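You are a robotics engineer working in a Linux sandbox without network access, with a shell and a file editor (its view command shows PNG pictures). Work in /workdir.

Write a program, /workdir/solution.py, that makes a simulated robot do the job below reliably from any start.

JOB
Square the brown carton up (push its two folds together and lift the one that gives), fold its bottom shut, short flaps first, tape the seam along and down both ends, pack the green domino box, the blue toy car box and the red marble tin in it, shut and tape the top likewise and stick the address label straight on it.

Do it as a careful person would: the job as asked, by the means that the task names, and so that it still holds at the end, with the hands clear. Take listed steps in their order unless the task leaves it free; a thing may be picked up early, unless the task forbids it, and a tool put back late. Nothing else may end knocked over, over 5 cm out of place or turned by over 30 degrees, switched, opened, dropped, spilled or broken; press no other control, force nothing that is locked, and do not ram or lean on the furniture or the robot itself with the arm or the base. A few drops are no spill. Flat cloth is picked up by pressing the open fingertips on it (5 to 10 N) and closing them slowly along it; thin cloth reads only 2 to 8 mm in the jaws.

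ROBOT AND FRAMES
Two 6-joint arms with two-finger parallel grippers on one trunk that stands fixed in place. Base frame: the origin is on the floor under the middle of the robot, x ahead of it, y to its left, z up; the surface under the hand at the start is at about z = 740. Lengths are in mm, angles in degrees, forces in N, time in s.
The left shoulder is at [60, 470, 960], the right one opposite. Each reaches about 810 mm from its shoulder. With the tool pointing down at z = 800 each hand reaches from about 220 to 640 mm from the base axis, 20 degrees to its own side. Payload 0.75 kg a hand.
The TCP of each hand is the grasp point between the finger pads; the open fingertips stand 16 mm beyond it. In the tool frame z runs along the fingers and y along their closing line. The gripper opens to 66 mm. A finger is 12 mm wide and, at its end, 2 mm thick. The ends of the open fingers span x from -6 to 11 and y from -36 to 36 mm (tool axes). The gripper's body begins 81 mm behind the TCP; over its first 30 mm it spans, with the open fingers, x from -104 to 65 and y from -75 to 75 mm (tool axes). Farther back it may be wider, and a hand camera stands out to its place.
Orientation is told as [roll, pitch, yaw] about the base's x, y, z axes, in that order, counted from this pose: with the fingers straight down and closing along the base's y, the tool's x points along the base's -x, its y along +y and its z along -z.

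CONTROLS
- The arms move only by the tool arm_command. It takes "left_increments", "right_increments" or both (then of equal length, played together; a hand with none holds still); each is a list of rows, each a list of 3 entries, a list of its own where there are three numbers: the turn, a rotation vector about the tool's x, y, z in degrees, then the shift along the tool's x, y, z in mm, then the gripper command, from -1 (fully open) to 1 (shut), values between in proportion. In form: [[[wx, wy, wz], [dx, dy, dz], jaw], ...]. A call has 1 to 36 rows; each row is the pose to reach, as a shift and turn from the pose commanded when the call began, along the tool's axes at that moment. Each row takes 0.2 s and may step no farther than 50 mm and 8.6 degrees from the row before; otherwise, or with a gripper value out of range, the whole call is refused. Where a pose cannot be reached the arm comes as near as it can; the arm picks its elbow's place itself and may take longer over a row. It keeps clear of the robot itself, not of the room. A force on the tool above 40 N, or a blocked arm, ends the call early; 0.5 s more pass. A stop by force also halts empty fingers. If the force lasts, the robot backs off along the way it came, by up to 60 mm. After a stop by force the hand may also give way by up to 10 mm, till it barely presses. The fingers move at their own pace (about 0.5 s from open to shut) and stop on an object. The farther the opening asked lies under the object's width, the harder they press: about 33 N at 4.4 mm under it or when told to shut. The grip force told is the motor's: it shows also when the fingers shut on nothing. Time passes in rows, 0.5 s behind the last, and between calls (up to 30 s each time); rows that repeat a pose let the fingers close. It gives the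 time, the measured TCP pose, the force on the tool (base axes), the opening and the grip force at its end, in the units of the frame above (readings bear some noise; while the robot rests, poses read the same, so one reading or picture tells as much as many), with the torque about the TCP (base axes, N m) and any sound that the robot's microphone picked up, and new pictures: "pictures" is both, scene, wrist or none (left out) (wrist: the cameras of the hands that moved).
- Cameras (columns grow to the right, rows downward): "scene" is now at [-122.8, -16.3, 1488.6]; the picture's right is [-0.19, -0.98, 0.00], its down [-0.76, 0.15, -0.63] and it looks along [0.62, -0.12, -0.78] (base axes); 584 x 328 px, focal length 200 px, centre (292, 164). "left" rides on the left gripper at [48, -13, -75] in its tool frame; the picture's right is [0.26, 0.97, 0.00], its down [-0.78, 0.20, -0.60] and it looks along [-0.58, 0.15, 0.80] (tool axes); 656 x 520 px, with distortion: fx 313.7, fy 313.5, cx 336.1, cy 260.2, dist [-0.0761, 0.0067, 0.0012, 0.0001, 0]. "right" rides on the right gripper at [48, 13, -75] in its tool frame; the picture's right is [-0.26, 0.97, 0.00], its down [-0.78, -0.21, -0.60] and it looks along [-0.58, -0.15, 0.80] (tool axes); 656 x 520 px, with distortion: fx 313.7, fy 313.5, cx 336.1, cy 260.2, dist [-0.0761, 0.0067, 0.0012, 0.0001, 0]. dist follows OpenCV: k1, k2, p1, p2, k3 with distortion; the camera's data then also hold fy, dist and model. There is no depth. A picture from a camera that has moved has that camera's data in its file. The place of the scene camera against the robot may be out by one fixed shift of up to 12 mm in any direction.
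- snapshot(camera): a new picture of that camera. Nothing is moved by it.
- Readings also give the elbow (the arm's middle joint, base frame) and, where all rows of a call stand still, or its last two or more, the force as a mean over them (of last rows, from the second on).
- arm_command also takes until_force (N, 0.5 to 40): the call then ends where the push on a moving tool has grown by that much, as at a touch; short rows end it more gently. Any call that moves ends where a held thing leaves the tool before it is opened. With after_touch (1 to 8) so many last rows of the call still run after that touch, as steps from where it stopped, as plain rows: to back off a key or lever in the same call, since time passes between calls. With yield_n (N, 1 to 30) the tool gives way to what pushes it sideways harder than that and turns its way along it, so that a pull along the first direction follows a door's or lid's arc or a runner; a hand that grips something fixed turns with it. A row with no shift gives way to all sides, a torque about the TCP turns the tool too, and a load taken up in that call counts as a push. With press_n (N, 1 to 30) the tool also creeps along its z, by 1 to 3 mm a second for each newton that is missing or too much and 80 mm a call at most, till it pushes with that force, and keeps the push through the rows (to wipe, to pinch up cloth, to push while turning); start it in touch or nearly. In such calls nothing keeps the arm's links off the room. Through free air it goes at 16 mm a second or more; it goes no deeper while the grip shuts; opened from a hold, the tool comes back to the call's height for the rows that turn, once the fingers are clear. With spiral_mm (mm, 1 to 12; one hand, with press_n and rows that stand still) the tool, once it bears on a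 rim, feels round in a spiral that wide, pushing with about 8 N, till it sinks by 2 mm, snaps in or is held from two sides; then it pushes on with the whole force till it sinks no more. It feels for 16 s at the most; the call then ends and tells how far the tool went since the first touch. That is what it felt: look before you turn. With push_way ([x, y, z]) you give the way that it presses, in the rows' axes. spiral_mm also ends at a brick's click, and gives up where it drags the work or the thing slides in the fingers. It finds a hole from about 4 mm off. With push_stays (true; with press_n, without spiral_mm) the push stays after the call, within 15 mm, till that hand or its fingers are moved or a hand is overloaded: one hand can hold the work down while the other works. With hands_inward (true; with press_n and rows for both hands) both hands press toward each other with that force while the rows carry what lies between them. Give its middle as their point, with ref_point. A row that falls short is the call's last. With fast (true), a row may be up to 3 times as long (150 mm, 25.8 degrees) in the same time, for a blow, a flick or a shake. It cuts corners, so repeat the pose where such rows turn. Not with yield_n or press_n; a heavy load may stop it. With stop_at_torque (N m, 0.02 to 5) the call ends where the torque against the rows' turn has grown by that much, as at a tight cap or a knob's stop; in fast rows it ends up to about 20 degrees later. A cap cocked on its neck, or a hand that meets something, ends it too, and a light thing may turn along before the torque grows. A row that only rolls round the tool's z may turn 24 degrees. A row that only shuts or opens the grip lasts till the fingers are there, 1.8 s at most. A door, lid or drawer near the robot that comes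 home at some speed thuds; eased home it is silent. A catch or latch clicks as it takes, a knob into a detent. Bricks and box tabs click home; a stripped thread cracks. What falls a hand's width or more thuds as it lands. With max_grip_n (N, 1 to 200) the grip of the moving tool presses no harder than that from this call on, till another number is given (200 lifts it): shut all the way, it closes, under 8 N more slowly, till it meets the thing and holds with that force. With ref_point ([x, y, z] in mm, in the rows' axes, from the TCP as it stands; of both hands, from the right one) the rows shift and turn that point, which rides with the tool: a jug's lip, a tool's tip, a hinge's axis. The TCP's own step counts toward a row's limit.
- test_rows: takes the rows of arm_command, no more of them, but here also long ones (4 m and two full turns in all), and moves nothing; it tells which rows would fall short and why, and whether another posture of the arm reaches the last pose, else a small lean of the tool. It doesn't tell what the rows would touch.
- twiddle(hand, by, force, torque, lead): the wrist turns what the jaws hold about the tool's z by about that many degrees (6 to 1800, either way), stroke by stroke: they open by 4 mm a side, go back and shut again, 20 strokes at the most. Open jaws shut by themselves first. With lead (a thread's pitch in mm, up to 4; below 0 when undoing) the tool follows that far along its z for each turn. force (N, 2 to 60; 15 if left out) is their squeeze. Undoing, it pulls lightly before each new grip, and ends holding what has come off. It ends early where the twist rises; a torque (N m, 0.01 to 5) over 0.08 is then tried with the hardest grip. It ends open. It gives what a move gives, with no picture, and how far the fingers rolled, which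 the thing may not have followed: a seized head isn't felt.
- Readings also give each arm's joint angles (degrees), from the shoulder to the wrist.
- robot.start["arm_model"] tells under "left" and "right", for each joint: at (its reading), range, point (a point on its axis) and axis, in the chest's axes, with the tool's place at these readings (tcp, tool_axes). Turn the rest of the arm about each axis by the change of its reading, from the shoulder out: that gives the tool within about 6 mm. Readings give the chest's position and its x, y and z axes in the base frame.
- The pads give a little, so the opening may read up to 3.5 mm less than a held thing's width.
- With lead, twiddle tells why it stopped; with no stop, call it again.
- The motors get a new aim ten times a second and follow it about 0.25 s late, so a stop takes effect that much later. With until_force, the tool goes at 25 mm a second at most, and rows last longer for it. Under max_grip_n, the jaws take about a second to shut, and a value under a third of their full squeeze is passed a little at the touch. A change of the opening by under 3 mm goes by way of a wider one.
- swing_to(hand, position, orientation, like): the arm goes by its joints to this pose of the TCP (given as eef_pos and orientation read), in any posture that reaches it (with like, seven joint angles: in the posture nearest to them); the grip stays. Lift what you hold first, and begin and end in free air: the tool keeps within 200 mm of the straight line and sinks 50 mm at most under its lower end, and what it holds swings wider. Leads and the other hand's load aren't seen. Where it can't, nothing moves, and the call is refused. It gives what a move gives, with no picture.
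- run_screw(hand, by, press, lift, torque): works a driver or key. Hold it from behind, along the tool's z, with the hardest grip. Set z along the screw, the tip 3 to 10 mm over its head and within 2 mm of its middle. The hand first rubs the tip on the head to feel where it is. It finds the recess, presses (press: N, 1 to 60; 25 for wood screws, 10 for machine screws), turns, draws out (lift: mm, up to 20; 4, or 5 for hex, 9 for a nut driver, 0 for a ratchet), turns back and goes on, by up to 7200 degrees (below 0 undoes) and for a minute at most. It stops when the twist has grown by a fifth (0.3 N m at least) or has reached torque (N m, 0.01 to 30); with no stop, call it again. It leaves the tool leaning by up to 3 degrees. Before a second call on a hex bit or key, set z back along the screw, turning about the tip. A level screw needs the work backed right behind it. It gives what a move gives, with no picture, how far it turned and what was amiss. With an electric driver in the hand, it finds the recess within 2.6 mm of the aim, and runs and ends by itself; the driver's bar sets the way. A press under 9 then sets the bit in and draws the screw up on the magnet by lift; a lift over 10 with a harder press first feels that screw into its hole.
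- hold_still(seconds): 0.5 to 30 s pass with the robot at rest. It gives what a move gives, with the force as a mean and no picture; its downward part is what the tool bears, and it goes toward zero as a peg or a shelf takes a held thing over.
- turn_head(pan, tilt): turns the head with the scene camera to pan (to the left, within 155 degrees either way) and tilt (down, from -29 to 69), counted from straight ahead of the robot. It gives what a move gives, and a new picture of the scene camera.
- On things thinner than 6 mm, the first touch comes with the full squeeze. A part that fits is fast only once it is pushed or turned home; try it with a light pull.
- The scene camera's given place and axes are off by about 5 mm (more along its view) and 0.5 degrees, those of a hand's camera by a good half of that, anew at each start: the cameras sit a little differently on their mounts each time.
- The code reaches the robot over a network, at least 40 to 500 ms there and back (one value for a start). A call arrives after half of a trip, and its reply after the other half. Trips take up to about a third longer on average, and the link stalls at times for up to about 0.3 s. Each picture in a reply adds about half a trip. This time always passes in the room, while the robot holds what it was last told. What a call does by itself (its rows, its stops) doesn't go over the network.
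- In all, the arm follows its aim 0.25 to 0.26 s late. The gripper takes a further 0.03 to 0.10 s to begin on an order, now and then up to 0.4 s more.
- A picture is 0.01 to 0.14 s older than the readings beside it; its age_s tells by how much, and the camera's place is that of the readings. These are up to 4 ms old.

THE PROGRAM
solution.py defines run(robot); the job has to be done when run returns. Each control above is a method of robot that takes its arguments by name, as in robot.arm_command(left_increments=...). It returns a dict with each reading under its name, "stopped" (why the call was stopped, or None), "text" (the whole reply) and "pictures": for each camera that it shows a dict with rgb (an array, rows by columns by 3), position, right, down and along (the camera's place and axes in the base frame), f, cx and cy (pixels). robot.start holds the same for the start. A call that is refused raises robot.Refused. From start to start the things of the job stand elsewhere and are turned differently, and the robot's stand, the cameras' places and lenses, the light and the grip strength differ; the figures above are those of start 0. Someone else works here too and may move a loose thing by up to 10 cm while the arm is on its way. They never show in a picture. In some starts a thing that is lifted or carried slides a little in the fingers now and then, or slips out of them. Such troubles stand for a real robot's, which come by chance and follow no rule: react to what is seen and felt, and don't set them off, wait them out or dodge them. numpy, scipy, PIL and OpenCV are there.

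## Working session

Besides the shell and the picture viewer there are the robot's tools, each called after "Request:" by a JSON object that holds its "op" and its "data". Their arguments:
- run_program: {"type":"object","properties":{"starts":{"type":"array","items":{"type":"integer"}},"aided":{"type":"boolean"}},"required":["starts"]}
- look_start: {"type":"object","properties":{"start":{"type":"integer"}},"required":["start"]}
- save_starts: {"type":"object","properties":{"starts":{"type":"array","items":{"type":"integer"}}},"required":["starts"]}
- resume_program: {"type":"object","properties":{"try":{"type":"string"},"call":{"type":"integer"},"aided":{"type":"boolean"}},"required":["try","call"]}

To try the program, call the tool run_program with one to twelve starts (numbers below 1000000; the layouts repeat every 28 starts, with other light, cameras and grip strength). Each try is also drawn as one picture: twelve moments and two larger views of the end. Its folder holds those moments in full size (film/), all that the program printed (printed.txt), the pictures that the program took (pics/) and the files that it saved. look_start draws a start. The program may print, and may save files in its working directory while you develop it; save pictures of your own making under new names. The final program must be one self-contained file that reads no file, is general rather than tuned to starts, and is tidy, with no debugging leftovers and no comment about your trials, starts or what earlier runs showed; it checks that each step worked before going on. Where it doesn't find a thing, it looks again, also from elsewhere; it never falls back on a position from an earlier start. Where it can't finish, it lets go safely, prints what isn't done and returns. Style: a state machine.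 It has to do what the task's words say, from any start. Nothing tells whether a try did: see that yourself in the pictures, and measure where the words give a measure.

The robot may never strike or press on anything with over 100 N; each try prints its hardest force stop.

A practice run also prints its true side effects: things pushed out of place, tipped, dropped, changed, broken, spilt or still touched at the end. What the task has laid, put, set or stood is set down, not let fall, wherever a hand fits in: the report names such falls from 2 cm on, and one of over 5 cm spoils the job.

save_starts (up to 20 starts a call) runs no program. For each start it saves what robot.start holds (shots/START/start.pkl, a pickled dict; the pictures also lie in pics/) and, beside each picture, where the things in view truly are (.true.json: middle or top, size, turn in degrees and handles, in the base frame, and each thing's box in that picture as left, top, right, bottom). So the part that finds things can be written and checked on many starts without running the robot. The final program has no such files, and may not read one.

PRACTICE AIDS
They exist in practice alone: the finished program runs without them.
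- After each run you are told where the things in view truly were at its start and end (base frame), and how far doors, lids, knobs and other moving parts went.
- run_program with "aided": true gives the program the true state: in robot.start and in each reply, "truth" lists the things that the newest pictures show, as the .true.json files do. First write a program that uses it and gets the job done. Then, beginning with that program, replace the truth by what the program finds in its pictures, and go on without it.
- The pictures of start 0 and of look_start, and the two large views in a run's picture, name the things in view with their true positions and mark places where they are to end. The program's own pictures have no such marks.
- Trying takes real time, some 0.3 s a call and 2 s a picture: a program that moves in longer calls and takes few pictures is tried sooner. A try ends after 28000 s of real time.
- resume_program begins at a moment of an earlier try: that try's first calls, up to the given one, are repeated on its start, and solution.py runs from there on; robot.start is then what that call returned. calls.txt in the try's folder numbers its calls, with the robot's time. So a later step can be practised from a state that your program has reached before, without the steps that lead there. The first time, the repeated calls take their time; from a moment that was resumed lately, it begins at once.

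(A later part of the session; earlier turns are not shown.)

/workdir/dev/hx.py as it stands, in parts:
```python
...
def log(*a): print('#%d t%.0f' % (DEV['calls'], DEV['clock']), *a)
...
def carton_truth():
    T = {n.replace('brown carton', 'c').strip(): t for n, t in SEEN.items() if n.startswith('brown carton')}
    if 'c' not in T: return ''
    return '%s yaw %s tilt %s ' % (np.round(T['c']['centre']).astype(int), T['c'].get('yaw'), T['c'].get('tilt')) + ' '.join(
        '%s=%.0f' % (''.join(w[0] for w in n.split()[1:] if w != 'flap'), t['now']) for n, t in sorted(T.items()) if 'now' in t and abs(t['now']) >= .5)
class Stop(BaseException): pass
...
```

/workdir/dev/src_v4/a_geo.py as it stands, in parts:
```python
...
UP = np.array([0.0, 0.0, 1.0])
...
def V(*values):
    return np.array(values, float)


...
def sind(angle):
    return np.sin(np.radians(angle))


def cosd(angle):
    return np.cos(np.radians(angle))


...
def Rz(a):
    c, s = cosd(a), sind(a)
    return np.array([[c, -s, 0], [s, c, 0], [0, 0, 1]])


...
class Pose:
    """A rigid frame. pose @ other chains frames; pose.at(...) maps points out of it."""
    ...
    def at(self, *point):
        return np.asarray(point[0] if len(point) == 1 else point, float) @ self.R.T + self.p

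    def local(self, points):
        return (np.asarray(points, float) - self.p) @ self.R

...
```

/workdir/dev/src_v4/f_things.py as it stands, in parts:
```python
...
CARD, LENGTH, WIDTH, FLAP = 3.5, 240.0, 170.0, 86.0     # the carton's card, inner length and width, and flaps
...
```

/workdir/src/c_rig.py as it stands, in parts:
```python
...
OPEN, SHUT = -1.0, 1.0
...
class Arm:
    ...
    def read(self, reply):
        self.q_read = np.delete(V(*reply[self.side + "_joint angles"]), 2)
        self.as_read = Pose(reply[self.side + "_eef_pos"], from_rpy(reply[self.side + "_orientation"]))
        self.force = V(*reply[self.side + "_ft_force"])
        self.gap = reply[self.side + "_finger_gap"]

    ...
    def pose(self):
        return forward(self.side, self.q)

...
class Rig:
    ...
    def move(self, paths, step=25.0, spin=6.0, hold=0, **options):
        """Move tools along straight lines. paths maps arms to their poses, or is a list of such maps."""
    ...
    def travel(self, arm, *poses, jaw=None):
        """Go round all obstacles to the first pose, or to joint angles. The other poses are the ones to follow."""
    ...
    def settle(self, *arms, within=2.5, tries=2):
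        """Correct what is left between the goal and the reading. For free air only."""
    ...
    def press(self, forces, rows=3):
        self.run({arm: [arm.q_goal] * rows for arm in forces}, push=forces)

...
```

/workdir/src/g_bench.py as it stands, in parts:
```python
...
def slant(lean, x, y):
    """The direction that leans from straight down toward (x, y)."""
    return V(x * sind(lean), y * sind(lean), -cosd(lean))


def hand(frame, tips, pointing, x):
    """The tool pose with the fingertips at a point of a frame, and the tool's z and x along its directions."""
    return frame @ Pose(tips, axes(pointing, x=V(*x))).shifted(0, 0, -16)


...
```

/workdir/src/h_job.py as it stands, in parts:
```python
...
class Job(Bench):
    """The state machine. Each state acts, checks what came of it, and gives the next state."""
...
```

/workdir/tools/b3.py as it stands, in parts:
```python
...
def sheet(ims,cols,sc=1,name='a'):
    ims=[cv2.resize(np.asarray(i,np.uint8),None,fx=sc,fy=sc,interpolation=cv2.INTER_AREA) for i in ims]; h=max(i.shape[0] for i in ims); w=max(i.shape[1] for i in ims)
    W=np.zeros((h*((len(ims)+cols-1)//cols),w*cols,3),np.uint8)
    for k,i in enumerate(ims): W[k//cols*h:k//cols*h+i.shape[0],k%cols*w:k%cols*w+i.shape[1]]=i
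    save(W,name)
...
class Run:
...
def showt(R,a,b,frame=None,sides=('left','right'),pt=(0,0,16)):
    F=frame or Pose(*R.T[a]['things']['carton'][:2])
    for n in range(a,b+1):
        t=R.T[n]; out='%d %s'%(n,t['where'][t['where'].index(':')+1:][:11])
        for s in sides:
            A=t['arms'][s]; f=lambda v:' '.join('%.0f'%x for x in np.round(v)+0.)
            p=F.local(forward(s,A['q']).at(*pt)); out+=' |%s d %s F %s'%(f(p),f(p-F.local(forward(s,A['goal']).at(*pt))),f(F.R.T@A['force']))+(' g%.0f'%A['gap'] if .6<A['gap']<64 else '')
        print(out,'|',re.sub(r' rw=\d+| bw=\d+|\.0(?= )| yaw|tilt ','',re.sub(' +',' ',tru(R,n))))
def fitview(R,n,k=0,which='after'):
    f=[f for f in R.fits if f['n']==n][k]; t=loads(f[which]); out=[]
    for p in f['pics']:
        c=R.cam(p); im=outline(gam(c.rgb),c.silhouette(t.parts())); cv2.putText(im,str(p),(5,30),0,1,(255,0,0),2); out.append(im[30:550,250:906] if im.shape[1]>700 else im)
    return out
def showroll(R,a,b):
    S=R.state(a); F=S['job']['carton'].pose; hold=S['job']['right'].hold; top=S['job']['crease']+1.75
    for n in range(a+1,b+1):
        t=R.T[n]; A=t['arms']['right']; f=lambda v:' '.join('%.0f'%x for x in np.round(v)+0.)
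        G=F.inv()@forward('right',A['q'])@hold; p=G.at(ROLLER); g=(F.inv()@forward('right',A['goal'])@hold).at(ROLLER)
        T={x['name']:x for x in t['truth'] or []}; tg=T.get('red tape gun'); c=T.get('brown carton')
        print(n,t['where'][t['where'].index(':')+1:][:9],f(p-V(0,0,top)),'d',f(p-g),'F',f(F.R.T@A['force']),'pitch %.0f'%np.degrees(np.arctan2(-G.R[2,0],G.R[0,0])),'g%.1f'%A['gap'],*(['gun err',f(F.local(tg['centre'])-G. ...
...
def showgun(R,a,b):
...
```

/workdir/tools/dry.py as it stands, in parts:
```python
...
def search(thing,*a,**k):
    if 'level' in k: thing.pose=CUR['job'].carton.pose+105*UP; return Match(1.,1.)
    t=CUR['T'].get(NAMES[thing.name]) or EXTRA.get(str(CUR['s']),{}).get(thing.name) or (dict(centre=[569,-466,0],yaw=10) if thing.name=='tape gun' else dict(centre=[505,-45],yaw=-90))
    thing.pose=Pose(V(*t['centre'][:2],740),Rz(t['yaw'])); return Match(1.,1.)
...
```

Request:
{"op": "run_program", "data": {"starts": [7,25,3], "aided": true}}

```text
start 7: the program ran to its end; ended at 1168 s after 449 calls; force stops 0; side effects: none; picture: runs/070_start7/film.png
truly, at the start (base frame, mm): brown carton middle [426.0, -65.0, 742.0], turned -90.0 degrees; green domino box middle [370.0, 183.0, 758.0], turned 28.0 degrees; brown carton inside top [381.0, -65.0, 828.0], turned -90.0 degrees; blue toy car box middle [471.0, 357.0, 760.0], turned -71.0 degrees; red marble tin middle [294.0, -446.0, 766.0], turned -81.0 degrees; address label middle [579.0, 170.0, 815.0], turned -119.0 degrees; brown carton front bottom flap middle [332.0, -65.0, 742.0], turned to 0.0 degrees (shut 90.0, open 0.0); brown carton left bottom flap middle [336.0, -29.0, 749.0], turned to 0.0 degrees (shut 90.0, open 0.0); brown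 carton back bottom flap middle [332.0, -234.0, 752.0], turned to 0.0 degrees (shut 90.0, open 0.0); brown carton left wall middle [426.0, -30.0, 749.0], turned to 2.0 degrees (shut 90.0, open 0.0); brown carton back wall middle [425.0, -235.0, 752.0], turned to 178.0 degrees (shut 90.0, open 0.0); brown carton front top flap middle [520.0, -65.0, 742.0], turned to 0.0 degrees (shut 90.0, open 0.0); brown carton left top flap middle [516.0, -30.0, 749.0], turned to 0.0 degrees (shut 90.0, open 0.0); brown carton back top flap middle [519.0, -235.0, 752.0], turned to 0.0 degrees (shut 90.0, open 0.0); label feeder middle [607.0, 154.0, 777.0], turned -119.0 degrees; red tape gun middle [521.0, -446.0, 769.0], turned -10.0 degrees
truly, at the end (base frame, mm): brown carton middle [316.0, -115.0, 876.0], turned -37.0 degrees; green domino box middle [370.0, 183.0, 758.0], turned 28.0 degrees; brown carton inside top [368.0, -46.0, 921.0], turned -37.0 degrees; blue toy car box middle [471.0, 357.0, 760.0], turned -71.0 degrees; red marble tin middle [294.0, -446.0, 766.0], turned -81.0 degrees; address label middle [579.0, 170.0, 815.0], turned -119.0 degrees; red tape gun middle [544.0, -454.0, 769.0], turned -24.0 degrees; brown carton front bottom flap middle [342.0, -81.0, 927.0], turned to 90.7 degrees (shut 90.0, open 0.0); brown carton right top flap middle [466.0, -121.0, 787.0], turned to 0.0 degrees (shut 90.0, open 0.0)
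truly, parts that move: brown carton front bottom flap turns from 90 (shut) to 0 (open) degrees: 0 at the start, 0 to 91.4 on the way, 90.7 at the end; brown carton left bottom flap turns from 90 (shut) to 0 (open) degrees: 0 at the start, 0 to 169.8 on the way, 99.6 at the end; brown carton back bottom flap turns from 90 (shut) to 0 (open) degrees: 0 at the start, 0 to 91.1 on the way, 90.7 at the end; brown carton left wall turns from 90 (shut) to 0 (open) degrees: 2 at the start, 2 to 135 on the way, 89.1 at the end; brown carton back wall turns from 90 (shut) to 0 (open) degrees: 178 at the start, 45 to 178 on the way, 90.9 at the end; brown carton front top flap turns from 90 (shut) to 0 (open) degrees: 0 at the start, -0.7 to 5.6 on the way, 1.6 at the end; brown carton left top flap turns from 90 (shut) to 0 (open) degrees: 0 at the start, 0 to 0 on the way, -0 at the end; brown carton back top flap turns from 90 (shut) to 0 (open) degrees: 0 at the start, -3.3 to 1.8 on the way, -1.2 at the end

start 25: the program ran to its end; ended at 788 s after 358 calls; force stops 0; side effects: carton back bottom is still touched; carton front bottom is still touched; pc gun is still touched; picture: runs/070_start25/film.png
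truly, at the start (base frame, mm): green domino box middle [492.0, 203.0, 758.0], turned 16.0 degrees; brown carton inside top [460.0, -45.0, 828.0], turned -90.0 degrees; blue toy car box middle [572.0, 318.0, 760.0], turned 139.0 degrees; red marble tin middle [410.0, -420.0, 766.0], turned -90.0 degrees; address label middle [623.0, 190.0, 815.0], turned -90.0 degrees; brown carton back bottom flap middle [411.0, -215.0, 752.0], turned to 0.0 degrees (shut 90.0, open 0.0); brown carton front bottom flap middle [411.0, -45.0, 742.0], turned to 0.0 degrees (shut 90.0, open 0.0); brown carton left bottom flap middle [415.0, -10.0, 749.0], turned to 0.0 degrees (shut 90.0, open 0.0); brown carton back wall middle [505.0, -215.0, 752.0], turned to 178.0 degrees (shut 90.0, open 0.0); brown carton left wall middle [505.0, -10.0, 749.0], turned to 2.0 degrees (shut 90.0, open 0.0); brown carton back top flap middle [599.0, -215.0, 752.0], turned to 0.0 degrees (shut 90.0, open 0.0); brown carton front top flap middle [599.0, -45.0, 742.0], turned to 0.0 degrees (shut 90.0, open 0.0); brown carton left top flap middle [595.0, -10.0, 749.0], turned to 0.0 degrees (shut 90.0, open 0.0)
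truly, at the end (base frame, mm): brown carton middle [338.0, -120.0, 876.0], turned -42.0 degrees; green domino box middle [492.0, 203.0, 758.0], turned 16.0 degrees; brown carton inside top [395.0, -55.0, 921.0], turned -42.0 degrees; blue toy car box middle [572.0, 318.0, 760.0], turned 139.0 degrees; red marble tin middle [410.0, -420.0, 766.0], turned -90.0 degrees; address label middle [623.0, 190.0, 815.0], turned -90.0 degrees; brown carton left bottom flap middle [337.0, -6.0, 922.0], turned to 90.6 degrees (shut 90.0, open 0.0); red tape gun middle [608.0, -249.0, 983.0], turned 116.0 degrees; brown carton back bottom flap middle [429.0, -27.0, 927.0], turned to 90.3 degrees (shut 90.0, open 0.0); brown carton left wall middle [306.0, 24.0, 876.0], turned to 87.7 degrees (shut 90.0, open 0.0); brown carton front bottom flap middle [366.0, -88.0, 927.0], turned to 90.3 degrees (shut 90.0, open 0.0); brown carton back wall middle [458.0, 6.0, 877.0], turned to 92.3 degrees (shut 90.0, open 0.0); brown carton right bottom flap middle [457.0, -108.0, 922.0], turned to 92.1 degrees (shut 90.0, open 0.0); brown carton left top flap middle [307.0, 23.0, 786.0], turned to 0.6 degrees (shut 90.0, open 0.0); brown carton back top flap middle [460.0, 7.0, 783.0], turned to -2.8 degrees (shut 90.0, open 0.0); brown carton front top flap middle [341.0, -116.0, 783.0], turned to 6.5 degrees (shut 90.0, open 0.0)
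truly, parts that move: brown carton back bottom flap turns from 90 (shut) to 0 (open) degrees: 0 at the start, 0 to 90.5 on the way, 90.3 at the end; brown carton front bottom flap turns from 90 (shut) to 0 (open) degrees: 0 at the start, 0 to 90.7 on the way, 90.3 at the end; brown carton left bottom flap turns from 90 (shut) to 0 (open) degrees: 0 at the start, 0 to 152.2 on the way, 90.6 at the end; brown carton back wall turns from 90 (shut) to 0 (open) degrees: 178 at the start, 45 to 178 on the way, 92.3 at the end; brown carton left wall turns from 90 (shut) to 0 (open) degrees: 2 at the start, 2 to 135 on the way, 87.7 at the end; brown carton back top flap turns from 90 (shut) to 0 (open) degrees: 0 at the start, -4 to 2.3 on the way, -2.8 at the end; brown carton front top flap turns from 90 (shut) to 0 (open) degrees: 0 at the start, -0.5 to 7.8 on the way, 6.5 at the end; brown carton left top flap turns from 90 (shut) to 0 (open) degrees: 0 at the start, 0 to 0.6 on the way, 0.6 at the end

start 3: the program ran to its end; ended at 298 s after 142 calls; force stops 0; side effects: none; picture: runs/070_start3/film.png
truly, at the start (base frame, mm): brown carton middle [428.0, -24.0, 742.0], turned -80.0 degrees; green domino box middle [480.0, 151.0, 758.0], turned -5.0 degrees; brown carton inside top [384.0, -32.0, 828.0], turned -80.0 degrees; blue toy car box middle [446.0, 323.0, 760.0], turned 109.0 degrees; red marble tin middle [402.0, -407.0, 766.0], turned -79.0 degrees; address label middle [624.0, 171.0, 815.0], turned -98.0 degrees; brown carton back bottom flap middle [365.0, -208.0, 752.0], turned to 0.0 degrees (shut 90.0, open 0.0); brown carton left bottom flap middle [333.0, -5.0, 749.0], turned to 0.0 degrees (shut 90.0, open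 0.0); brown carton back wall middle [457.0, -192.0, 752.0], turned to 178.0 degrees (shut 90.0, open 0.0); brown carton front bottom flap middle [335.0, -40.0, 742.0], turned to 0.0 degrees (shut 90.0, open 0.0); brown carton left wall middle [422.0, 10.0, 749.0], turned to 2.0 degrees (shut 90.0, open 0.0); brown carton left top flap middle [510.0, 26.0, 749.0], turned to 0.0 degrees (shut 90.0, open 0.0); brown carton back top flap middle [550.0, -175.0, 752.0], turned to 0.0 degrees (shut 90.0, open 0.0); brown carton front top flap middle [520.0, -8.0, 742.0], turned to 0.0 degrees (shut 90.0, open 0.0); label feeder middle [656.0, 167.0, 777.0], turned -98.0 degrees
truly, at the end (base frame, mm): brown carton middle [423.0, -15.0, 742.0], turned -79.0 degrees; green domino box middle [480.0, 153.0, 758.0], turned -3.0 degrees; brown carton inside top [380.0, -23.0, 828.0], turned -79.0 degrees; blue toy car box middle [446.0, 323.0, 760.0], turned 109.0 degrees; red marble tin middle [402.0, -407.0, 766.0], turned -79.0 degrees; address label middle [624.0, 171.0, 815.0], turned -98.0 degrees; brown carton right wall middle [461.0, -217.0, 745.0], turned to 2.0 degrees (shut 90.0, open 0.0); brown carton left wall middle [417.0, 19.0, 749.0], turned to 2.0 degrees (shut 90.0, open 0.0); brown carton back wall middle [454.0, -182.0, 752.0], turned to 178.0 degrees (shut 90.0, open 0.0); brown carton left bottom flap middle [329.0, 3.0, 749.0], turned to 0.0 degrees (shut 90.0, open 0.0); brown carton right bottom flap middle [372.0, -233.0, 745.0], turned to -0.0 degrees (shut 90.0, open 0.0); brown carton right top flap middle [549.0, -200.0, 745.0], turned to -0.0 degrees (shut 90.0, open 0.0); brown carton back bottom flap middle [362.0, -199.0, 752.0], turned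 to 0.0 degrees (shut 90.0, open 0.0); brown carton back top flap middle [547.0, -165.0, 752.0], turned to 0.0 degrees (shut 90.0, open 0.0); brown carton front bottom flap middle [331.0, -32.0, 742.0], turned to 0.1 degrees (shut 90.0, open 0.0); brown carton left top flap middle [505.0, 36.0, 749.0], turned to 0.0 degrees (shut 90.0, open 0.0)
truly, parts that move: brown carton back bottom flap turns from 90 (shut) to 0 (open) degrees: 0 at the start, 0 to 0 on the way, 0 at the end; brown carton left bottom flap turns from 90 (shut) to 0 (open) degrees: 0 at the start, 0 to 0 on the way, 0 at the end; brown carton back wall turns from 90 (shut) to 0 (open) degrees: 178 at the start, 177.9 to 178 on the way, 178 at the end; brown carton front bottom flap turns from 90 (shut) to 0 (open) degrees: 0 at the start, 0 to 0.1 on the way, 0.1 at the end; brown carton left wall turns from 90 (shut) to 0 (open) degrees: 2 at the start, 2 to 2.1 on the way, 2 at the end; brown carton left top flap turns from 90 (shut) to 0 (open) degrees: 0 at the start, 0 to 0 on the way, 0 at the end; brown carton back top flap turns from 90 (shut) to 0 (open) degrees: 0 at the start, 0 to 0 on the way, 0 at the end; brown carton front top flap turns from 90 (shut) to 0 (open) degrees: 0 at the start, 0 to 0 on the way, -0 at the end
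```

```bash
cd /workdir && tools/log 070
```

```text
01:32:12
-- 070_start25
#54 t129 == square [504 -41] -90 [2] | [505 -45 742] -90 lw=2
#74 t162 confirm carton q0.78 s0.75 d [-5 13 0] [0 0 1] [86]
#90 t201 == stand_up [501 -164] -90 [83] | [503 -169 742] -90 lw=84
#105 t240 == fold_bottom_ends [415 -59] -91 [0 4 2 -1 3] | [329 -63 876] -91 bt=2 ft=-0 lw=91
#119 t276 == fold_sides [410 -52] -39 [3 95 95 0 3] | [352 -122 876] -40 bt=-1 ft=1 lb=96 lw=88 rb=97
#131 t313 == hold_shut [411 -51] -41 [2 95 95 37 49] | [352 -120 876] -41 bb=46 fb=46 ft=2 lb=88 lw=89 rb=92
#143 t342 confirm carton q0.90 s0.74 d [-1 -12 0] [0 0 0] [2 95 95 90 90]
#143 t342 == fetch_gun [402 -59] -41 [2 95 95 90 90] | [346 -126 876] -41 bb=90 bt=-4 fb=90 ft=8 lb=96 lw=89 rb=95
#155 t368 == tape [402 -59] -41 [2 95 95 90 90] | [346 -125 876] -41 bb=90 bt=-3 fb=90 ft=7 lb=96 lw=89 rb=95
#158 t377 check_hold tape gun q0.48 s0.62 d [8 0 5] [0 1 0] err [-8 3 -10]
tape: the tape does not take
#179 t406 == recover [402 -59] -41 [2 95 95 90 90] | [348 -125 876] -41 bb=90 bt=-3 fb=90 ft=6 lb=93 lw=89 rb=95
#194 t444 confirm carton q0.74 s0.89 d [-3 11 0] [0 0 0] [3 95 95 90 90]
#194 t444 confirm carton q0.78 s0.87 d [-2 11 0] [0 0 0] [3 95 95 39 56]
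#194 t444 == hold_shut [408 -49] -41 [3 95 95 39 56] | [348 -117 876] -41 bb=54 bt=1 fb=54 ft=1 lb=89 lw=88 rb=92
#206 t475 confirm carton q0.94 s0.73 d [-2 -10 0] [0 0 0] [4 95 95 90 90]
#206 t475 == fetch_gun [399 -56] -41 [4 95 95 90 90] | [342 -122 876] -41 bb=90 bt=-3 fb=90 ft=6 lb=93 lw=88 rb=92
#217 t499 == tape [399 -56] -41 [4 95 95 90 90] | [342 -121 876] -41 bb=90 bt=-2 fb=90 ft=6 lb=93 lw=88 rb=92
#220 t508 check_hold tape gun q0.49 s0.61 d [7 0 4] [0 1 0] err [-8 4 -9]
tape: the tape does not take
#239 t535 == recover [399 -56] -41 [4 95 95 90 90] | [345 -120 876] -41 bb=90 bt=-1 fb=90 ft=4 lb=91 lw=88 rb=92
#254 t573 confirm carton q0.74 s0.88 d [0 9 0] [0 0 0] [3 95 95 90 90]
#254 t573 confirm carton q0.77 s0.87 d [1 9 0] [0 0 0] [3 95 95 39 56]
#254 t573 == hold_shut [406 -49] -41 [3 95 95 39 56] | [346 -116 876] -41 bb=54 bt=1 fb=54 ft=1 lb=89 lw=88 rb=92
#266 t603 confirm carton q0.94 s0.69 d [0 -9 0] [0 0 0] [7 95 95 90 90]
#266 t603 == fetch_gun [400 -55] -41 [7 95 95 90 90] | [341 -121 876] -41 bb=90 bt=-3 fb=90 ft=6 lb=91 lw=88 rb=92
#276 t626 == tape [400 -55] -41 [7 95 95 90 90] | [341 -121 876] -41 bb=90 bt=-3 fb=90 ft=6 lb=91 lw=88 rb=92
#278 t634 check_hold tape gun q0.46 s0.61 d [8 0 6] [0 0 0] err [-8 3 -10]
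tape: the tape does not take
#297 t660 == recover [400 -55] -41 [7 95 95 90 90] | [342 -120 876] -41 bb=90 bt=-2 fb=90 ft=5 lb=91 lw=88 rb=92
#313 t699 == hold_shut [404 -48] -41 [3 95 95 40 55] | [344 -115 876] -42 bb=54 bt=2 fb=54 ft=1 lb=89 lt=1 lw=88 rb=92
#325 t729 confirm carton q0.92 s0.70 d [-1 -10 0] [0 0 0] [6 95 95 90 90]
#325 t729 == fetch_gun [397 -54] -41 [6 95 95 90 90] | [338 -120 876] -41 bb=90 bt=-3 fb=90 ft=7 lb=91 lt=1 lw=88 rb=92
#337 t754 == tape [397 -54] -41 [6 95 95 90 90] | [338 -120 876] -41 bb=90 bt=-3 fb=90 ft=7 lb=91 lt=1 lw=88 rb=92
#339 t762 check_hold tape gun q0.46 s0.62 d [8 0 6] [0 1 0] err [-9 2 -11]
tape: the tape does not take
#358 t788 == recover [397 -54] -41 [6 95 95 90 90] | [338 -120 876] -42 bb=90 bt=-3 fb=90 ft=6 lb=91 lt=1 lw=88 rb=92
#358 t788 end
-- 070_start3
#49 t125 == square [423 -26] -80 [3] | [428 -24 742] -80 lw=2
#55 t136 has_moved carton q0.58 s0.78 d [-5 -11 0] [0 0 3] [3]
#64 t150 confirm carton q0.45 s0.76 d [-12 -4 0] [0 0 10] [14]
square: the fold does not rise
#66 t156 == recover [423 -26] -80 [0] | [426 -22 742] -80 lw=2
#75 t173 == square [421 -23] -80 [3] | [426 -22 742] -80 lw=2
#81 t184 has_moved carton q0.62 s0.77 d [-5 -10 0] [0 0 3] [3]
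#90 t198 confirm carton q0.46 s0.75 d [-11 3 0] [0 0 9] [14]
square: the fold does not rise
#92 t204 == recover [421 -23] -80 [0] | [427 -19 742] -80 lw=2
#101 t221 == square [422 -21] -80 [3] | [427 -19 742] -80 lw=2
#107 t232 has_moved carton q0.65 s0.76 d [-5 -10 0] [0 0 3] [3]
#116 t247 confirm carton q0.41 s0.75 d [-11 -11 0] [0 0 12] [15]
square: the fold does not rise
#118 t253 == recover [422 -21] -80 [0] | [423 -18 742] -79 lw=2
#125 t266 == square [417 -19] -79 [3] | [423 -18 742] -79 lw=2
#131 t277 has_moved carton q0.52 s0.76 d [-8 -14 0] [0 0 4] [3]
#140 t291 confirm carton q0.36 s0.75 d [-13 -9 0] [0 0 11] [16]
square: the fold does not rise
#142 t298 == recover [417 -19] -79 [0] | [423 -15 742] -79 lw=2
#142 t298 end
-- 070_start7
#49 t136 == square [427 -65] -90 [3] | [426 -65 742] -90 lw=2
#62 t161 confirm carton q0.94 s0.73 d [-8 9 0] [0 0 1] [29]
#67 t170 confirm carton q0.85 s0.73 d [-1 9 0] [0 0 -1] [86]
#83 t214 == stand_up [426 -188] -90 [85] | [424 -188 742] -89 fb=1 lw=85
#98 t256 == fold_bottom_ends [388 -58] -90 [1 4 1 1 2] | [300 -59 876] -90 bt=2 fb=1 ft=-1 lw=90
#103 t276 ! fold_bottom_ends:1620 pinch_ends>move stopped in row 4 (right hand): the held thing left the tool
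#104 t277 ! fold_bottom_ends:1620 pinch_ends>move stopped (right hand): the held thing left the tool
#106 t280 ! fold_bottom_ends:1620 pinch_ends>move stopped in row 1 (right hand): the held thing left the tool
#107 t281 ! fold_bottom_ends:1620 pinch_ends>move stopped (right hand): the held thing left the tool
#108 t282 ! fold_bottom_ends:1620 pinch_ends>move stopped (right hand): the held thing left the tool
#109 t283 ! fold_bottom_ends:1620 pinch_ends>move stopped in row 1 (right hand): the held thing left the tool
#110 t284 ! fold_bottom_ends:1620 pinch_ends>move stopped (right hand): the held thing left the tool
#111 t285 ! fold_bottom_ends:1620 pinch_ends>move stopped (right hand): the held thing left the tool
#113 t288 ! fold_bottom_ends:1620 pinch_ends>move stopped in row 3 (right hand): the held thing left the tool
#124 t312 == fold_sides [390 -50] -37 [2 95 95 0 2] | [333 -119 876] -38 fb=1 ft=1 lb=96 lw=89 rb=100
#136 t353 == hold_shut [388 -48] -38 [1 95 95 39 49] | [332 -117 876] -38 bb=47 bt=1 fb=47 ft=2 lb=96 lw=90 rb=100
#150 t390 confirm carton q0.96 s0.76 d [-2 -9 0] [0 0 -1] [0 95 95 90 90]
#150 t390 == fetch_gun [381 -54] -38 [0 95 95 90 90] | [327 -121 876] -38 bb=91 bt=-3 fb=91 ft=5 lb=110 lw=90 rb=107
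#159 t414 == tape [381 -54] -38 [0 95 95 90 90] | [327 -121 876] -38 bb=91 bt=-2 fb=91 ft=5 lb=110 lw=90 rb=107
#162 t426 check_hold tape gun q0.51 s0.61 d [16 0 -7] [0 3 0] err [-1 0 1]
tape: the tape does not take
#182 t459 == recover [381 -54] -38 [0 95 95 90 90] | [327 -122 876] -38 bb=91 bt=-3 fb=91 ft=5 lb=104 lw=90 rb=107
#185 t472 ! recover:1873 back_off>put_back heard: snap
#197 t501 confirm carton q0.74 s0.93 d [-14 6 0] [0 0 2] [2 95 95 90 90]
#197 t501 confirm carton q0.85 s0.91 d [-14 6 0] [0 0 2] [2 95 95 52 55]
#197 t501 == hold_shut [374 -40] -36 [2 95 95 52 55] | [319 -109 876] -37 bb=54 fb=54 ft=1 lb=96 lw=89 rb=99
#199 t509 confirm tape gun q0.92 s0.88 d [15 0 0] [0 0 0] err [-2 -1 0]
#209 t535 == fetch_gun [368 -46] -37 [0 95 95 90 90] | [315 -114 876] -37 bb=91 bt=-3 fb=91 ft=5 lb=108 lw=89 rb=101
#218 t560 == tape [368 -46] -37 [0 95 95 90 90] | [315 -114 876] -37 bb=91 bt=-2 fb=91 ft=5 lb=108 lw=89 rb=101
#221 t571 check_hold tape gun q0.63 s0.63 d [4 0 0] [0 -6 0] err [1 0 1]
#243 t627 ! tape:1732 roll>move heard: snap
#259 t663 == hold_shut [373 -44] -36 [3 95 95 86 89] | [317 -112 876] -37 bb=91 bt=-0 fb=91 ft=2 lb=102 lw=89 rb=100
#271 t698 == fetch_gun [366 -46] -37 [1 95 95 90 90] | [314 -115 876] -37 bb=91 bt=-3 fb=91 ft=4 lb=103 lw=89 rb=100
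#281 t724 == tape [366 -46] -37 [1 95 95 90 90] | [314 -115 876] -37 bb=91 bt=-2 fb=91 ft=4 lb=103 lw=89 rb=100
#284 t735 check_hold tape gun q0.63 s0.63 d [5 0 2] [0 -6 0] err [0 0 0]
#305 t789 ! tape:1732 roll>move heard: snap
#321 t826 == hold_shut [373 -44] -36 [2 95 95 87 92] | [316 -113 876] -37 bb=91 bt=-1 fb=91 ft=2 lb=101 lw=89 rb=100
#333 t861 == fetch_gun [366 -46] -37 [1 95 95 90 90] | [314 -115 876] -37 bb=91 bt=-2 fb=91 ft=4 lb=101 lw=89 rb=100
#344 t889 == tape [366 -46] -37 [1 95 95 90 90] | [314 -115 876] -37 bb=91 bt=-2 fb=91 ft=3 lb=101 lw=89 rb=100
#347 t900 check_hold tape gun q0.63 s0.63 d [3 0 0] [0 -5 0] err [1 0 1]
#368 t954 ! tape:1732 roll>move heard: snap
#385 t993 == hold_shut [373 -45] -36 [3 95 95 87 89] | [315 -114 876] -37 bb=91 bt=-1 fb=91 ft=2 lb=100 lw=89 rb=100
#397 t1027 == fetch_gun [366 -47] -38 [1 95 95 90 90] | [313 -116 876] -37 bb=91 bt=-3 fb=91 ft=4 lb=101 lw=89 rb=100
#408 t1054 == tape [366 -47] -38 [1 95 95 90 90] | [313 -116 876] -37 bb=91 bt=-3 fb=91 ft=4 lb=101 lw=89 rb=100
#411 t1065 check_hold tape gun q0.62 s0.62 d [4 0 0] [0 -5 0] err [0 0 1]
#432 t1120 ! tape:1732 roll>move heard: snap
Not done: shutting and taping its bottom, packing the domino box, packing the toy car box, packing the marble tin, shutting and taping its top, sticking the label on
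#449 t1168 end
```

```bash
cd /workdir && grep -n "\->" runs/070_start7/printed.txt | head; python3 - <<'EOF'
exec(open('/workdir/tools/b3.py').read())
R=Run('070/3'); showt(R,55,66)
R7=Run('070/7'); showt(R7,55,62)
R=Run('070/25'); showt(R,59,69)
EOF
```

```text
55 1465 check_ |-133 -15 21 d 1 0 -1 F 1 2 3 |264 4 39 d 0 4 2 F -1 3 -1 | [428 -24 742] -80 0 lw=2
56 1466 move>r |-130 -15 0 d -4 0 1 F -14 -6 11 |258 0 14 d 1 0 0 F 2 -4 3 | [428 -23 742] -80 0 lw=2
57 1467 press> |-124 -14 2 d 2 1 2 F -29 -1 -2 |255 2 14 d -2 2 0 F 27 -2 0 | [427 -22 742] -80 0 lw=2
58 1469 move>r |-120 -17 3 d 5 -2 3 F -25 -3 -2 |258 5 28 d 4 5 3 F 24 1 -4 | [427 -25 747] -79 2 lw=2
59 1470 move>r |-120 -18 2 d 5 -3 2 F -29 -6 6 |257 6 29 d 3 6 4 F 24 1 -3 | [426 -25 746] -79 2 lw=2
60 1473 lift>m |-121 -18 1 d 3 -3 1 F -30 -5 8 |256 7 37 d 3 7 4 F 23 2 -3 | [427 -24 749] -78 3 lw=2
61 1473 lift>m |-120 -18 1 d -1 -3 2 F -33 -8 13 |254 4 62 d 1 4 4 F 21 0 -2 | [426 -24 756] -79 7 lw=2
62 1473 lift>m |-119 -17 1 d -5 -2 1 F -31 -10 16 |254 4 79 d 2 4 4 F 16 0 -2 | [427 -26 762] -79 10 lw=2
63 1473 lift>m |-113 -14 1 d -7 1 -2 F -26 -5 10 |256 4 99 d 7 4 6 F 16 -1 -2 | [430 -30 768] -79 13 lw=2
64 1473 lift>p |-113 -14 1 d -7 1 -2 F -26 -5 10 |256 4 99 d 7 4 6 F 16 -1 -2 | [430 -31 768] -79 13 lw=2
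65 1473 lift>m |-124 -15 1 d 2 0 1 F 3 6 -4 |256 -1 13 d -1 -1 -1 F 5 2 2 | [427 -22 742] -80 0 lw=2
66 1473 lift>m |-137 -14 39 d -2 1 0 F -2 -2 -5 |267 0 54 d 0 0 0 F 0 -1 -4 | [426 -22 742] -80 0 lw=2
55 1467 press> |-124 3 3 d 2 3 3 F -30 1 8 |256 2 16 d -1 2 2 F 29 -1 -1 | [427 -63 742] -90 0 lw=2
56 1469 move>r |-124 3 3 d 1 3 3 F -31 -2 11 |255 3 27 d 1 3 2 F 27 -2 -4 | [428 -63 742] -90 0 lw=6
57 1470 move>r |-123 1 4 d 2 1 4 F -33 -7 10 |254 3 28 d 0 3 3 F 28 -1 -2 | [427 -63 742] -90 0 lw=6
58 1473 lift>m |-123 2 4 d 1 2 4 F -35 -8 11 |253 3 36 d -1 3 3 F 26 -1 -3 | [427 -63 742] -90 0 lw=9
59 1473 lift>m |-121 3 3 d -1 3 4 F -29 -6 12 |249 2 62 d -3 2 5 F 18 -1 -1 | [428 -65 742] -90 0 lw=19
60 1473 lift>m |-116 5 3 d -2 5 4 F -23 -6 12 |248 1 80 d -4 1 4 F 12 -1 -1 | [429 -71 742] -90 0 lw=26
61 1473 lift>m |-111 4 3 d -5 4 1 F -23 -6 12 |243 -1 97 d -6 -1 4 F 6 0 -3 | [428 -76 742] -91 0 lw=33
62 1473 lift>p |-111 4 3 d -5 4 1 F -23 -6 12 |243 -1 97 d -6 -1 4 F 6 0 -3 | [428 -76 742] -91 0 lw=33
59 1464 settle |-134 0 21 d 0 0 0 F -2 -3 -1 |265 -1 36 d 0 -1 -1 F 1 0 2 | [505 -45 742] -90 0 lw=2
60 1465 check_ |-134 0 21 d 0 0 0 F -2 -3 -1 |265 -1 36 d 0 -1 -1 F 1 0 2 | [505 -45 742] -90 0 lw=2
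61 1466 move>r |-128 3 2 d -2 3 2 F -9 -9 6 |258 0 14 d 1 0 0 F 1 -7 3 | [505 -45 742] -90 0 lw=2
62 1467 press> |-125 4 2 d 1 4 2 F -27 1 11 |255 1 15 d -2 1 1 F 27 -4 -3 | [506 -43 742] -90 0 lw=2
63 1469 move>r |-124 4 2 d 1 4 2 F -22 3 8 |255 3 27 d 1 3 2 F 24 0 -4 | [508 -44 742] -90 0 lw=6
64 1470 move>r |-124 1 2 d 1 1 2 F -30 -9 10 |255 4 28 d 1 4 3 F 24 0 -3 | [507 -44 742] -90 0 lw=7
65 1473 lift>m |-123 1 2 d 1 1 3 F -30 -9 9 |254 3 35 d 1 3 2 F 22 0 -3 | [507 -44 742] -90 0 lw=9
66 1473 lift>m |-119 0 2 d 0 0 2 F -23 -4 9 |243 0 64 d -10 0 6 F 15 -3 -1 | [505 -49 742] -90 0 lw=24
67 1473 lift>m |-116 0 1 d -2 0 1 F -21 -7 11 |240 -1 81 d -11 -1 5 F 9 -1 -2 | [505 -53 744] -90 1 lw=27
68 1473 lift>m |-108 1 2 d -2 1 0 F -15 -3 12 |240 -2 97 d -9 -2 4 F 6 -2 -3 | [505 -61 746] -90 2 lw=32
69 1473 lift>p |-108 1 2 d -2 1 0 F -15 -3 12 |240 -2 97 d -9 -2 4 F 6 -2 -3 | [505 -61 746] -90 2 lw=32
```

```bash
cd /workdir && cat > dev/x42.py <<'EOF'

def lw():
    t = {t['name']: t for t in TRACE[-1]['truth'] or []}.get('brown carton left wall'); return t['now'] if t else -1
def square(self):
    left, right, tube, along = self.left, self.right, self.carton.pose, self.carton.pose.R[:, 0]
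    def hands(ll, rl, z, away=0, rise=0, lift=0):
        L = hand(tube, (-LENGTH / 2 - 6 * cosd(ll) - away, -15, max(11 * sind(ll), -6 * sind(ll)) - 3 + rise), slant(ll, 1, 0), (-1, 0, 0))
        outer = V(LENGTH / 2 + WIDTH - max(6 - z, 0) * sind(rl) / cosd(rl) + away, 0, z + rise + lift)
        return {left: L, right: hand(tube, outer + 33 * V(-cosd(rl), 0, sind(rl)), slant(rl, -1, 0), (0, -1, 0))}
    def sq(f, down): return {left: f * along - down * UP, right: -f * along}
    first = True
    for ll, rl, z in CONFIGS:
        if first:
            for arm in self.arms: self.travel(arm, hands(ll, rl, z, 8, 70)[arm], hands(ll, rl, z)[arm], jaw=SHUT if arm is left else OPEN)
        first = False
        self.move({left: hands(ll, rl, z, 10, 12)[left], right: hands(ll, rl, z, 12)[right]}); self.settle(left, right, within=1)
        self.move([hands(ll, rl, z, 10), hands(ll, rl, z)], step=5); self.press(sq(9, 7), rows=3); out = ['%.1f' % lw(), 'tip', tube.local(right.pose.at(tube.R[:, 0] @ right.pose.R[:, 1] * 33 * V(0, 1, 0) / cosd(rl) + V(0, 0, 16)))[::2].round(1)]
        self.move(hands(ll, rl, z, lift=16), step=6); out.append('%.1f' % lw())
        for f in (12, 15, 19, 23, 28):
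            if lw() > 5: break
            self.press(sq(f, 7), rows=2); out.append('%d(%.0f)=%.1f' % (f, -right.force @ -along, lw()))
        log('cfg', ll, rl, z, *out, 'z', tube.local(left.tips)[2].round(1), re.search(r'tilt \d+', carton_truth()).group(0))
        self.move(hands(ll, rl, z), step=6, push=sq(6, 0)); self.press(sq(0, 0), rows=2); self.move(hands(ll, rl, z, 10), step=5)
        c = SEEN['brown carton']; tube = Pose(V(*c['centre'][:2], 740), Rz(c['yaw'])); along = tube.R[:, 0]
    raise Stop()
Job.square = square
CONFIGS = [(14, 24, 1), (17, 24, 9), (14, 24, 9), (11, 24, 9), (20, 24, 9), (17, 24, 7), (17, 24, 11), (17, 24, 5), (17, 24, 12.5), (11, 24, 1), (17, 24, 1), (8, 24, 9), (17, 35, 9), (17, 10, 9)]
EOF
tools/mk x=x42.py 070/3:49
```

```text
070_start3 49
built 01:40:53
```

Request:
{"op": "resume_program", "data": {"try": "070_start3", "call": 49, "aided": true}}

```text
start 3: the program ran to its end; ended at 340 s after 177 calls; force stops 0; side effects: none; picture: runs/071_start3/film.png
truly, at the start (base frame, mm): brown carton middle [428.0, -24.0, 742.0], turned -80.0 degrees; green domino box middle [480.0, 151.0, 758.0], turned -5.0 degrees; brown carton inside top [384.0, -32.0, 828.0], turned -80.0 degrees; blue toy car box middle [446.0, 323.0, 760.0], turned 109.0 degrees; red marble tin middle [402.0, -407.0, 766.0], turned -79.0 degrees; address label middle [624.0, 171.0, 815.0], turned -98.0 degrees; brown carton back bottom flap middle [365.0, -208.0, 752.0], turned to 0.0 degrees (shut 90.0, open 0.0); brown carton left bottom flap middle [333.0, -5.0, 749.0], turned to 0.0 degrees (shut 90.0, open 0.0); brown carton back wall middle [457.0, -192.0, 752.0], turned to 178.0 degrees (shut 90.0, open 0.0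); brown carton front bottom flap middle [335.0, -40.0, 742.0], turned to 0.0 degrees (shut 90.0, open 0.0); brown carton left wall middle [422.0, 10.0, 749.0], turned to 2.0 degrees (shut 90.0, open 0.0); brown carton left top flap middle [510.0, 26.0, 749.0], turned to 0.0 degrees (shut 90.0, open 0.0); brown carton back top flap middle [550.0, -175.0, 752.0], turned to 0.0 degrees (shut 90.0, open 0.0); brown carton front top flap middle [520.0, -8.0, 742.0], turned to 0.0 degrees (shut 90.0, open 0.0); label feeder middle [656.0, 167.0, 777.0], turned -98.0 degrees
truly, at the end (base frame, mm): brown carton middle [406.0, -62.0, 742.0], turned -67.0 degrees; green domino box middle [480.0, 154.0, 758.0], turned -2.0 degrees; brown carton inside top [365.0, -79.0, 828.0], turned -67.0 degrees; blue toy car box middle [446.0, 323.0, 760.0], turned 109.0 degrees; red marble tin middle [402.0, -407.0, 766.0], turned -79.0 degrees; address label middle [624.0, 171.0, 815.0], turned -98.0 degrees; brown carton left wall middle [393.0, -30.0, 749.0], turned to 2.0 degrees (shut 90.0, open 0.0); brown carton back wall middle [471.0, -219.0, 752.0], turned to 178.0 degrees (shut 90.0, open 0.0); brown carton left bottom flap middle [310.0, -64.0, 749.0], turned to 0.0 degrees (shut 90.0, open 0.0); brown carton back top flap middle [558.0, -183.0, 752.0], turned to 0.0 degrees (shut 90.0, open 0.0); brown carton left top flap middle [476.0, 5.0, 749.0], turned to 0.0 degrees (shut 90.0, open 0.0); brown carton back bottom flap middle [385.0, -255.0, 752.0], turned to -0.0 degrees (shut 90.0, open 0.0); brown carton front bottom flap middle [320.0, -98.0, 742.0], turned to 0.0 degrees (shut 90.0, open 0.0); red tape gun middle [625.0, -416.0, 769.0], turned 17.0 degrees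; brown carton front top flap middle [493.0, -26.0, 742.0], turned to 0.0 degrees (shut 90.0, open 0.0); label feeder middle [656.0, 167.0, 777.0], turned -98.0 degrees
truly, parts that move: brown carton back bottom flap turns from 90 (shut) to 0 (open) degrees: 0 at the start, 0 to 0 on the way, -0 at the end; brown carton left bottom flap turns from 90 (shut) to 0 (open) degrees: 0 at the start, 0 to 0 on the way, 0 at the end; brown carton back wall turns from 90 (shut) to 0 (open) degrees: 178 at the start, 172 to 178 on the way, 178 at the end; brown carton front bottom flap turns from 90 (shut) to 0 (open) degrees: 0 at the start, 0 to 0 on the way, 0 at the end; brown carton left wall turns from 90 (shut) to 0 (open) degrees: 2 at the start, 2 to 8 on the way, 2 at the end; brown carton left top flap turns from 90 (shut) to 0 (open) degrees: 0 at the start, 0 to 0 on the way, 0 at the end; brown carton back top flap turns from 90 (shut) to 0 (open) degrees: 0 at the start, 0 to 0 on the way, 0 at the end; brown carton front top flap turns from 90 (shut) to 0 (open) degrees: 0 at the start, 0 to 0 on the way, 0 at the end
```

```bash
cd /workdir && tools/log 071
```

```text
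01:46:23
-- 071_start3
#62 t144 cfg 14 24 1 2 tip [283.8 1.9] 2 12(11)=2 15(14)=2 19(18)=2 23(21)=2 28(26)=2 z 2.1 tilt 3
#76 t160 cfg 17 24 9 2 tip [278.6 13.9] 2 12(1)=2 15(0)=2 19(-0)=2 23(0)=2 28(0)=2 z 13 tilt 0
#86 t172 cfg 14 24 9 2 tip [287.4 7.9] 3.6 12(10)=7.9 z 0.9 tilt 0
#97 t185 cfg 11 24 9 2 tip [286.9 8.9] 2 12(10)=3.3 15(12)=7.8 z 0.5 tilt 0
#108 t199 cfg 20 24 9 2 tip [286.8 10. ] 2 12(9)=2 15(13)=7.5 z 1.7 tilt 0
#122 t216 cfg 17 24 7 2 tip [284.7 10.7] 2 12(-1)=2 15(1)=2 19(-0)=2 23(0)=2 28(0)=2 z 13.2 tilt 0
#136 t232 cfg 17 24 11 2 tip [286.1 11.2] 2 12(1)=2 15(0)=2 19(-0)=2 23(0)=2 28(0)=2 z 15.9 tilt 0
#147 t246 cfg 17 24 5 2 tip [285.8 6.4] 2 12(10)=2 15(12)=5.8 z 1.7 tilt 1
#161 t262 cfg 17 24 12.5 2 tip [276. 13.4] 2 12(0)=2 15(0)=2 19(1)=2 23(0)=2 28(1)=2 z 14.5 tilt 0
#175 t279 cfg 11 24 1 2 tip [285.2 1.2] 2 12(12)=2 15(15)=2 19(18)=2 23(22)=2 28(24)=8 z 1.7 tilt 0
#189 t295 cfg 17 24 1 2 tip [285.4 1.2] 2 12(13)=2 15(16)=2 19(16)=2 23(23)=2 28(23)=2 z 1.4 tilt 2
#199 t307 cfg 8 24 9 2 tip [286.8 7.3] 2.1 12(11)=7.5 z -0.6 tilt 0
#213 t324 cfg 17 35 9 2 tip [284.4 11.5] 2 12(2)=2 15(1)=2 19(1)=2 23(2)=2 28(1)=2 z 15.1 tilt 0
#223 t336 cfg 17 10 9 2 tip [287. 10.1] 2 12(11)=3 15(15)=7.1 z 1.9 tilt 0
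#226 t340 end
```

```bash
cd /workdir && python3 - <<'EOF'
exec(open('/workdir/tools/b3.py').read())
R=Run('070/25'); showroll(R,155,179); showgun(R,155,166)
ims=fitview(R,158,0,'thing')+fitview(R,158)
R=Run('070/7'); ims+=fitview(R,162,0,'thing')+fitview(R,162)
sheet(ims,2,.85)
EOF
```

```text
156 1700 trav 156 -1 -33 d 1 -1 -3 F -9 -8 -4 pitch 135 g22.1 gun err 2 3 -2 c 1 -87 136 -41.0
157 1700 trav 157 -1 -33 d 2 -1 -3 F 5 4 -5 pitch 134 g22.1 gun err 2 4 -2 c 1 -87 136 -41.0
158 1702 chec 157 -1 -33 d 2 -1 -3 F 5 4 -5 pitch 134 g22.1 gun err 2 4 -2 c 1 -87 136 -41.0
159 1704 roll 151 0 -47 d 2 0 -2 F 7 6 -3 pitch 134 g22.1 gun err 2 4 -3 c 1 -87 136 -41.0
160 1705 sett 146 0 -46 d -3 0 -1 F -4 -3 -5 pitch 135 g22.1 gun err 2 3 -2 c 1 -87 136 -41.0
161 1705 sett 150 0 -46 d 1 0 -1 F 6 6 -4 pitch 135 g22.1 gun err 3 4 -2 c 1 -87 136 -41.0
162 1707 roll 136 1 -47 d 1 1 -2 F 9 9 -5 pitch 135 g22.1 gun err 1 4 -2 c 1 -87 136 -41.0
163 1708 roll 132 0 -49 d -3 0 -4 F 12 7 -6 pitch 134 g22.5 gun err 4 4 -3 c 2 -86 136 -41.0
164 1710 roll 130 0 -7 d -3 0 -2 F 4 0 -8 pitch 133 g22.9 gun err 4 4 -4 c 2 -87 136 -41.0
165 1713 roll 150 -2 -5 d 1 -2 0 F -9 -8 -6 pitch 135 g22.5 gun err 3 4 -3 c 2 -87 136 -41.0
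166 1704 roll 153 0 -46 d 4 0 -1 F 2 1 -2 pitch 134 g22.2 gun err 3 4 -4 c 2 -87 136 -41.0
167 1705 sett 151 -1 -47 d 2 -1 -2 F 2 1 -5 pitch 135 g22.2 gun err 3 3 -4 c 2 -87 136 -41.0
168 1705 sett 147 0 -47 d -2 0 -2 F -3 -2 -5 pitch 135 g22.2 gun err 2 3 -4 c 2 -87 136 -41.0
169 1707 roll 134 0 -47 d -1 0 -2 F 9 9 -6 pitch 135 g22.2 gun err 3 4 -3 c 2 -87 136 -41.0
170 1708 roll 128 1 -49 d -7 1 -4 F 13 5 -6 pitch 134 g23.2 gun err 4 3 -5 c 2 -86 136 -41.0
171 1710 roll 124 0 -10 d -4 0 -5 F 6 0 -10 pitch 133 g23.7 gun err 5 4 -5 c 3 -85 136 -41.0
172 1713 roll 149 0 -6 d 0 0 -1 F -9 -8 -6 pitch 135 g22.5 gun err 3 3 -5 c 2 -86 136 -41.0
173 1704 roll 152 1 -46 d 3 1 -1 F 1 1 -1 pitch 134 g22.5 gun err 2 4 -5 c 2 -86 136 -41.0
174 1705 sett 150 0 -47 d 1 0 -2 F 2 2 -3 pitch 135 g22.5 gun err 1 4 -5 c 2 -86 136 -41.0
175 1705 sett 146 -2 -49 d -3 -2 -4 F 2 2 -5 pitch 135 g22.5 gun err 2 4 -6 c 2 -86 136 -41.0
176 1707 roll 135 0 -49 d 0 0 -4 F 9 9 -5 pitch 135 g22.5 gun err 2 4 -5 c 2 -86 136 -41.0
177 1708 roll 125 0 -50 d -10 0 -5 F 14 9 -6 pitch 134 g23.9 gun err 5 4 -5 c 3 -85 136 -41.0
178 1710 roll 122 -1 -15 d -3 -1 -10 F 8 0 -10 pitch 132 g24.4 gun err 7 5 -5 c 3 -85 136 -41.0
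179 1713 roll 149 -1 -6 d 0 -1 -1 F -6 -5 -4 pitch 135 g22.6 gun err 3 4 -5 c 3 -85 136 -41.0
156 1700 trav roller normal/tilt: goal -43.3   0.0 read -43.1   0.3 true -52.4  -9.0 in hand [-0.1 13.1 -1. ] wall [-42.2]
157 1700 trav roller normal/tilt: goal -43.3   0.0 read -43.0   0.2 true -52.3  -9.0 in hand [ 0.1 13.  -0.6] wall [-42.2]
158 1702 chec roller normal/tilt: goal -43.3   0.0 read -43.0   0.2 true -52.3  -9.0 in hand [ 0.1 13.  -0.6] wall [-42.2]
159 1704 roll roller normal/tilt: goal -43.3  -0.0 read -43.1   0.2 true -52.3  -9.0 in hand [-0.  12.9 -0.9] wall [-42.2]
160 1705 sett roller normal/tilt: goal -43.3  -0.0 read -43.2   0.1 true -52.7  -9.0 in hand [ 0.  13.1 -1.3] wall [-42.2]
161 1705 sett roller normal/tilt: goal -43.3  -0.0 read -43.1   0.1 true -52.3  -9.0 in hand [ 0.  12.9 -0.5] wall [-42.2]
162 1707 roll roller normal/tilt: goal -43.3  -0.0 read -43.4   0.1 true -52.6  -9.0 in hand [-0.1 12.9 -0.9] wall [-42.2]
163 1708 roll roller normal/tilt: goal -43.3  -0.0 read -42.1  -0.6 true -50.4 -10.0 in hand [-0.4 12.5  2. ] wall [-42.2]
164 1710 roll roller normal/tilt: goal -43.3  -0.0 read -41.7  -0.8 true -49.3 -11.0 in hand [-1.2 12.6  3.8] wall [-42.2]
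165 1713 roll roller normal/tilt: goal -43.3  -0.0 read -42.9  -0.0 true -50.9 -10.0 in hand [-1.3 12.7  1.1] wall [-42.2]
166 1704 roll roller normal/tilt: goal -43.3  -0.0 read -43.3   0.0 true -50.9 -10.0 in hand [-1.6 12.5  0.6] wall [-42.2]
```

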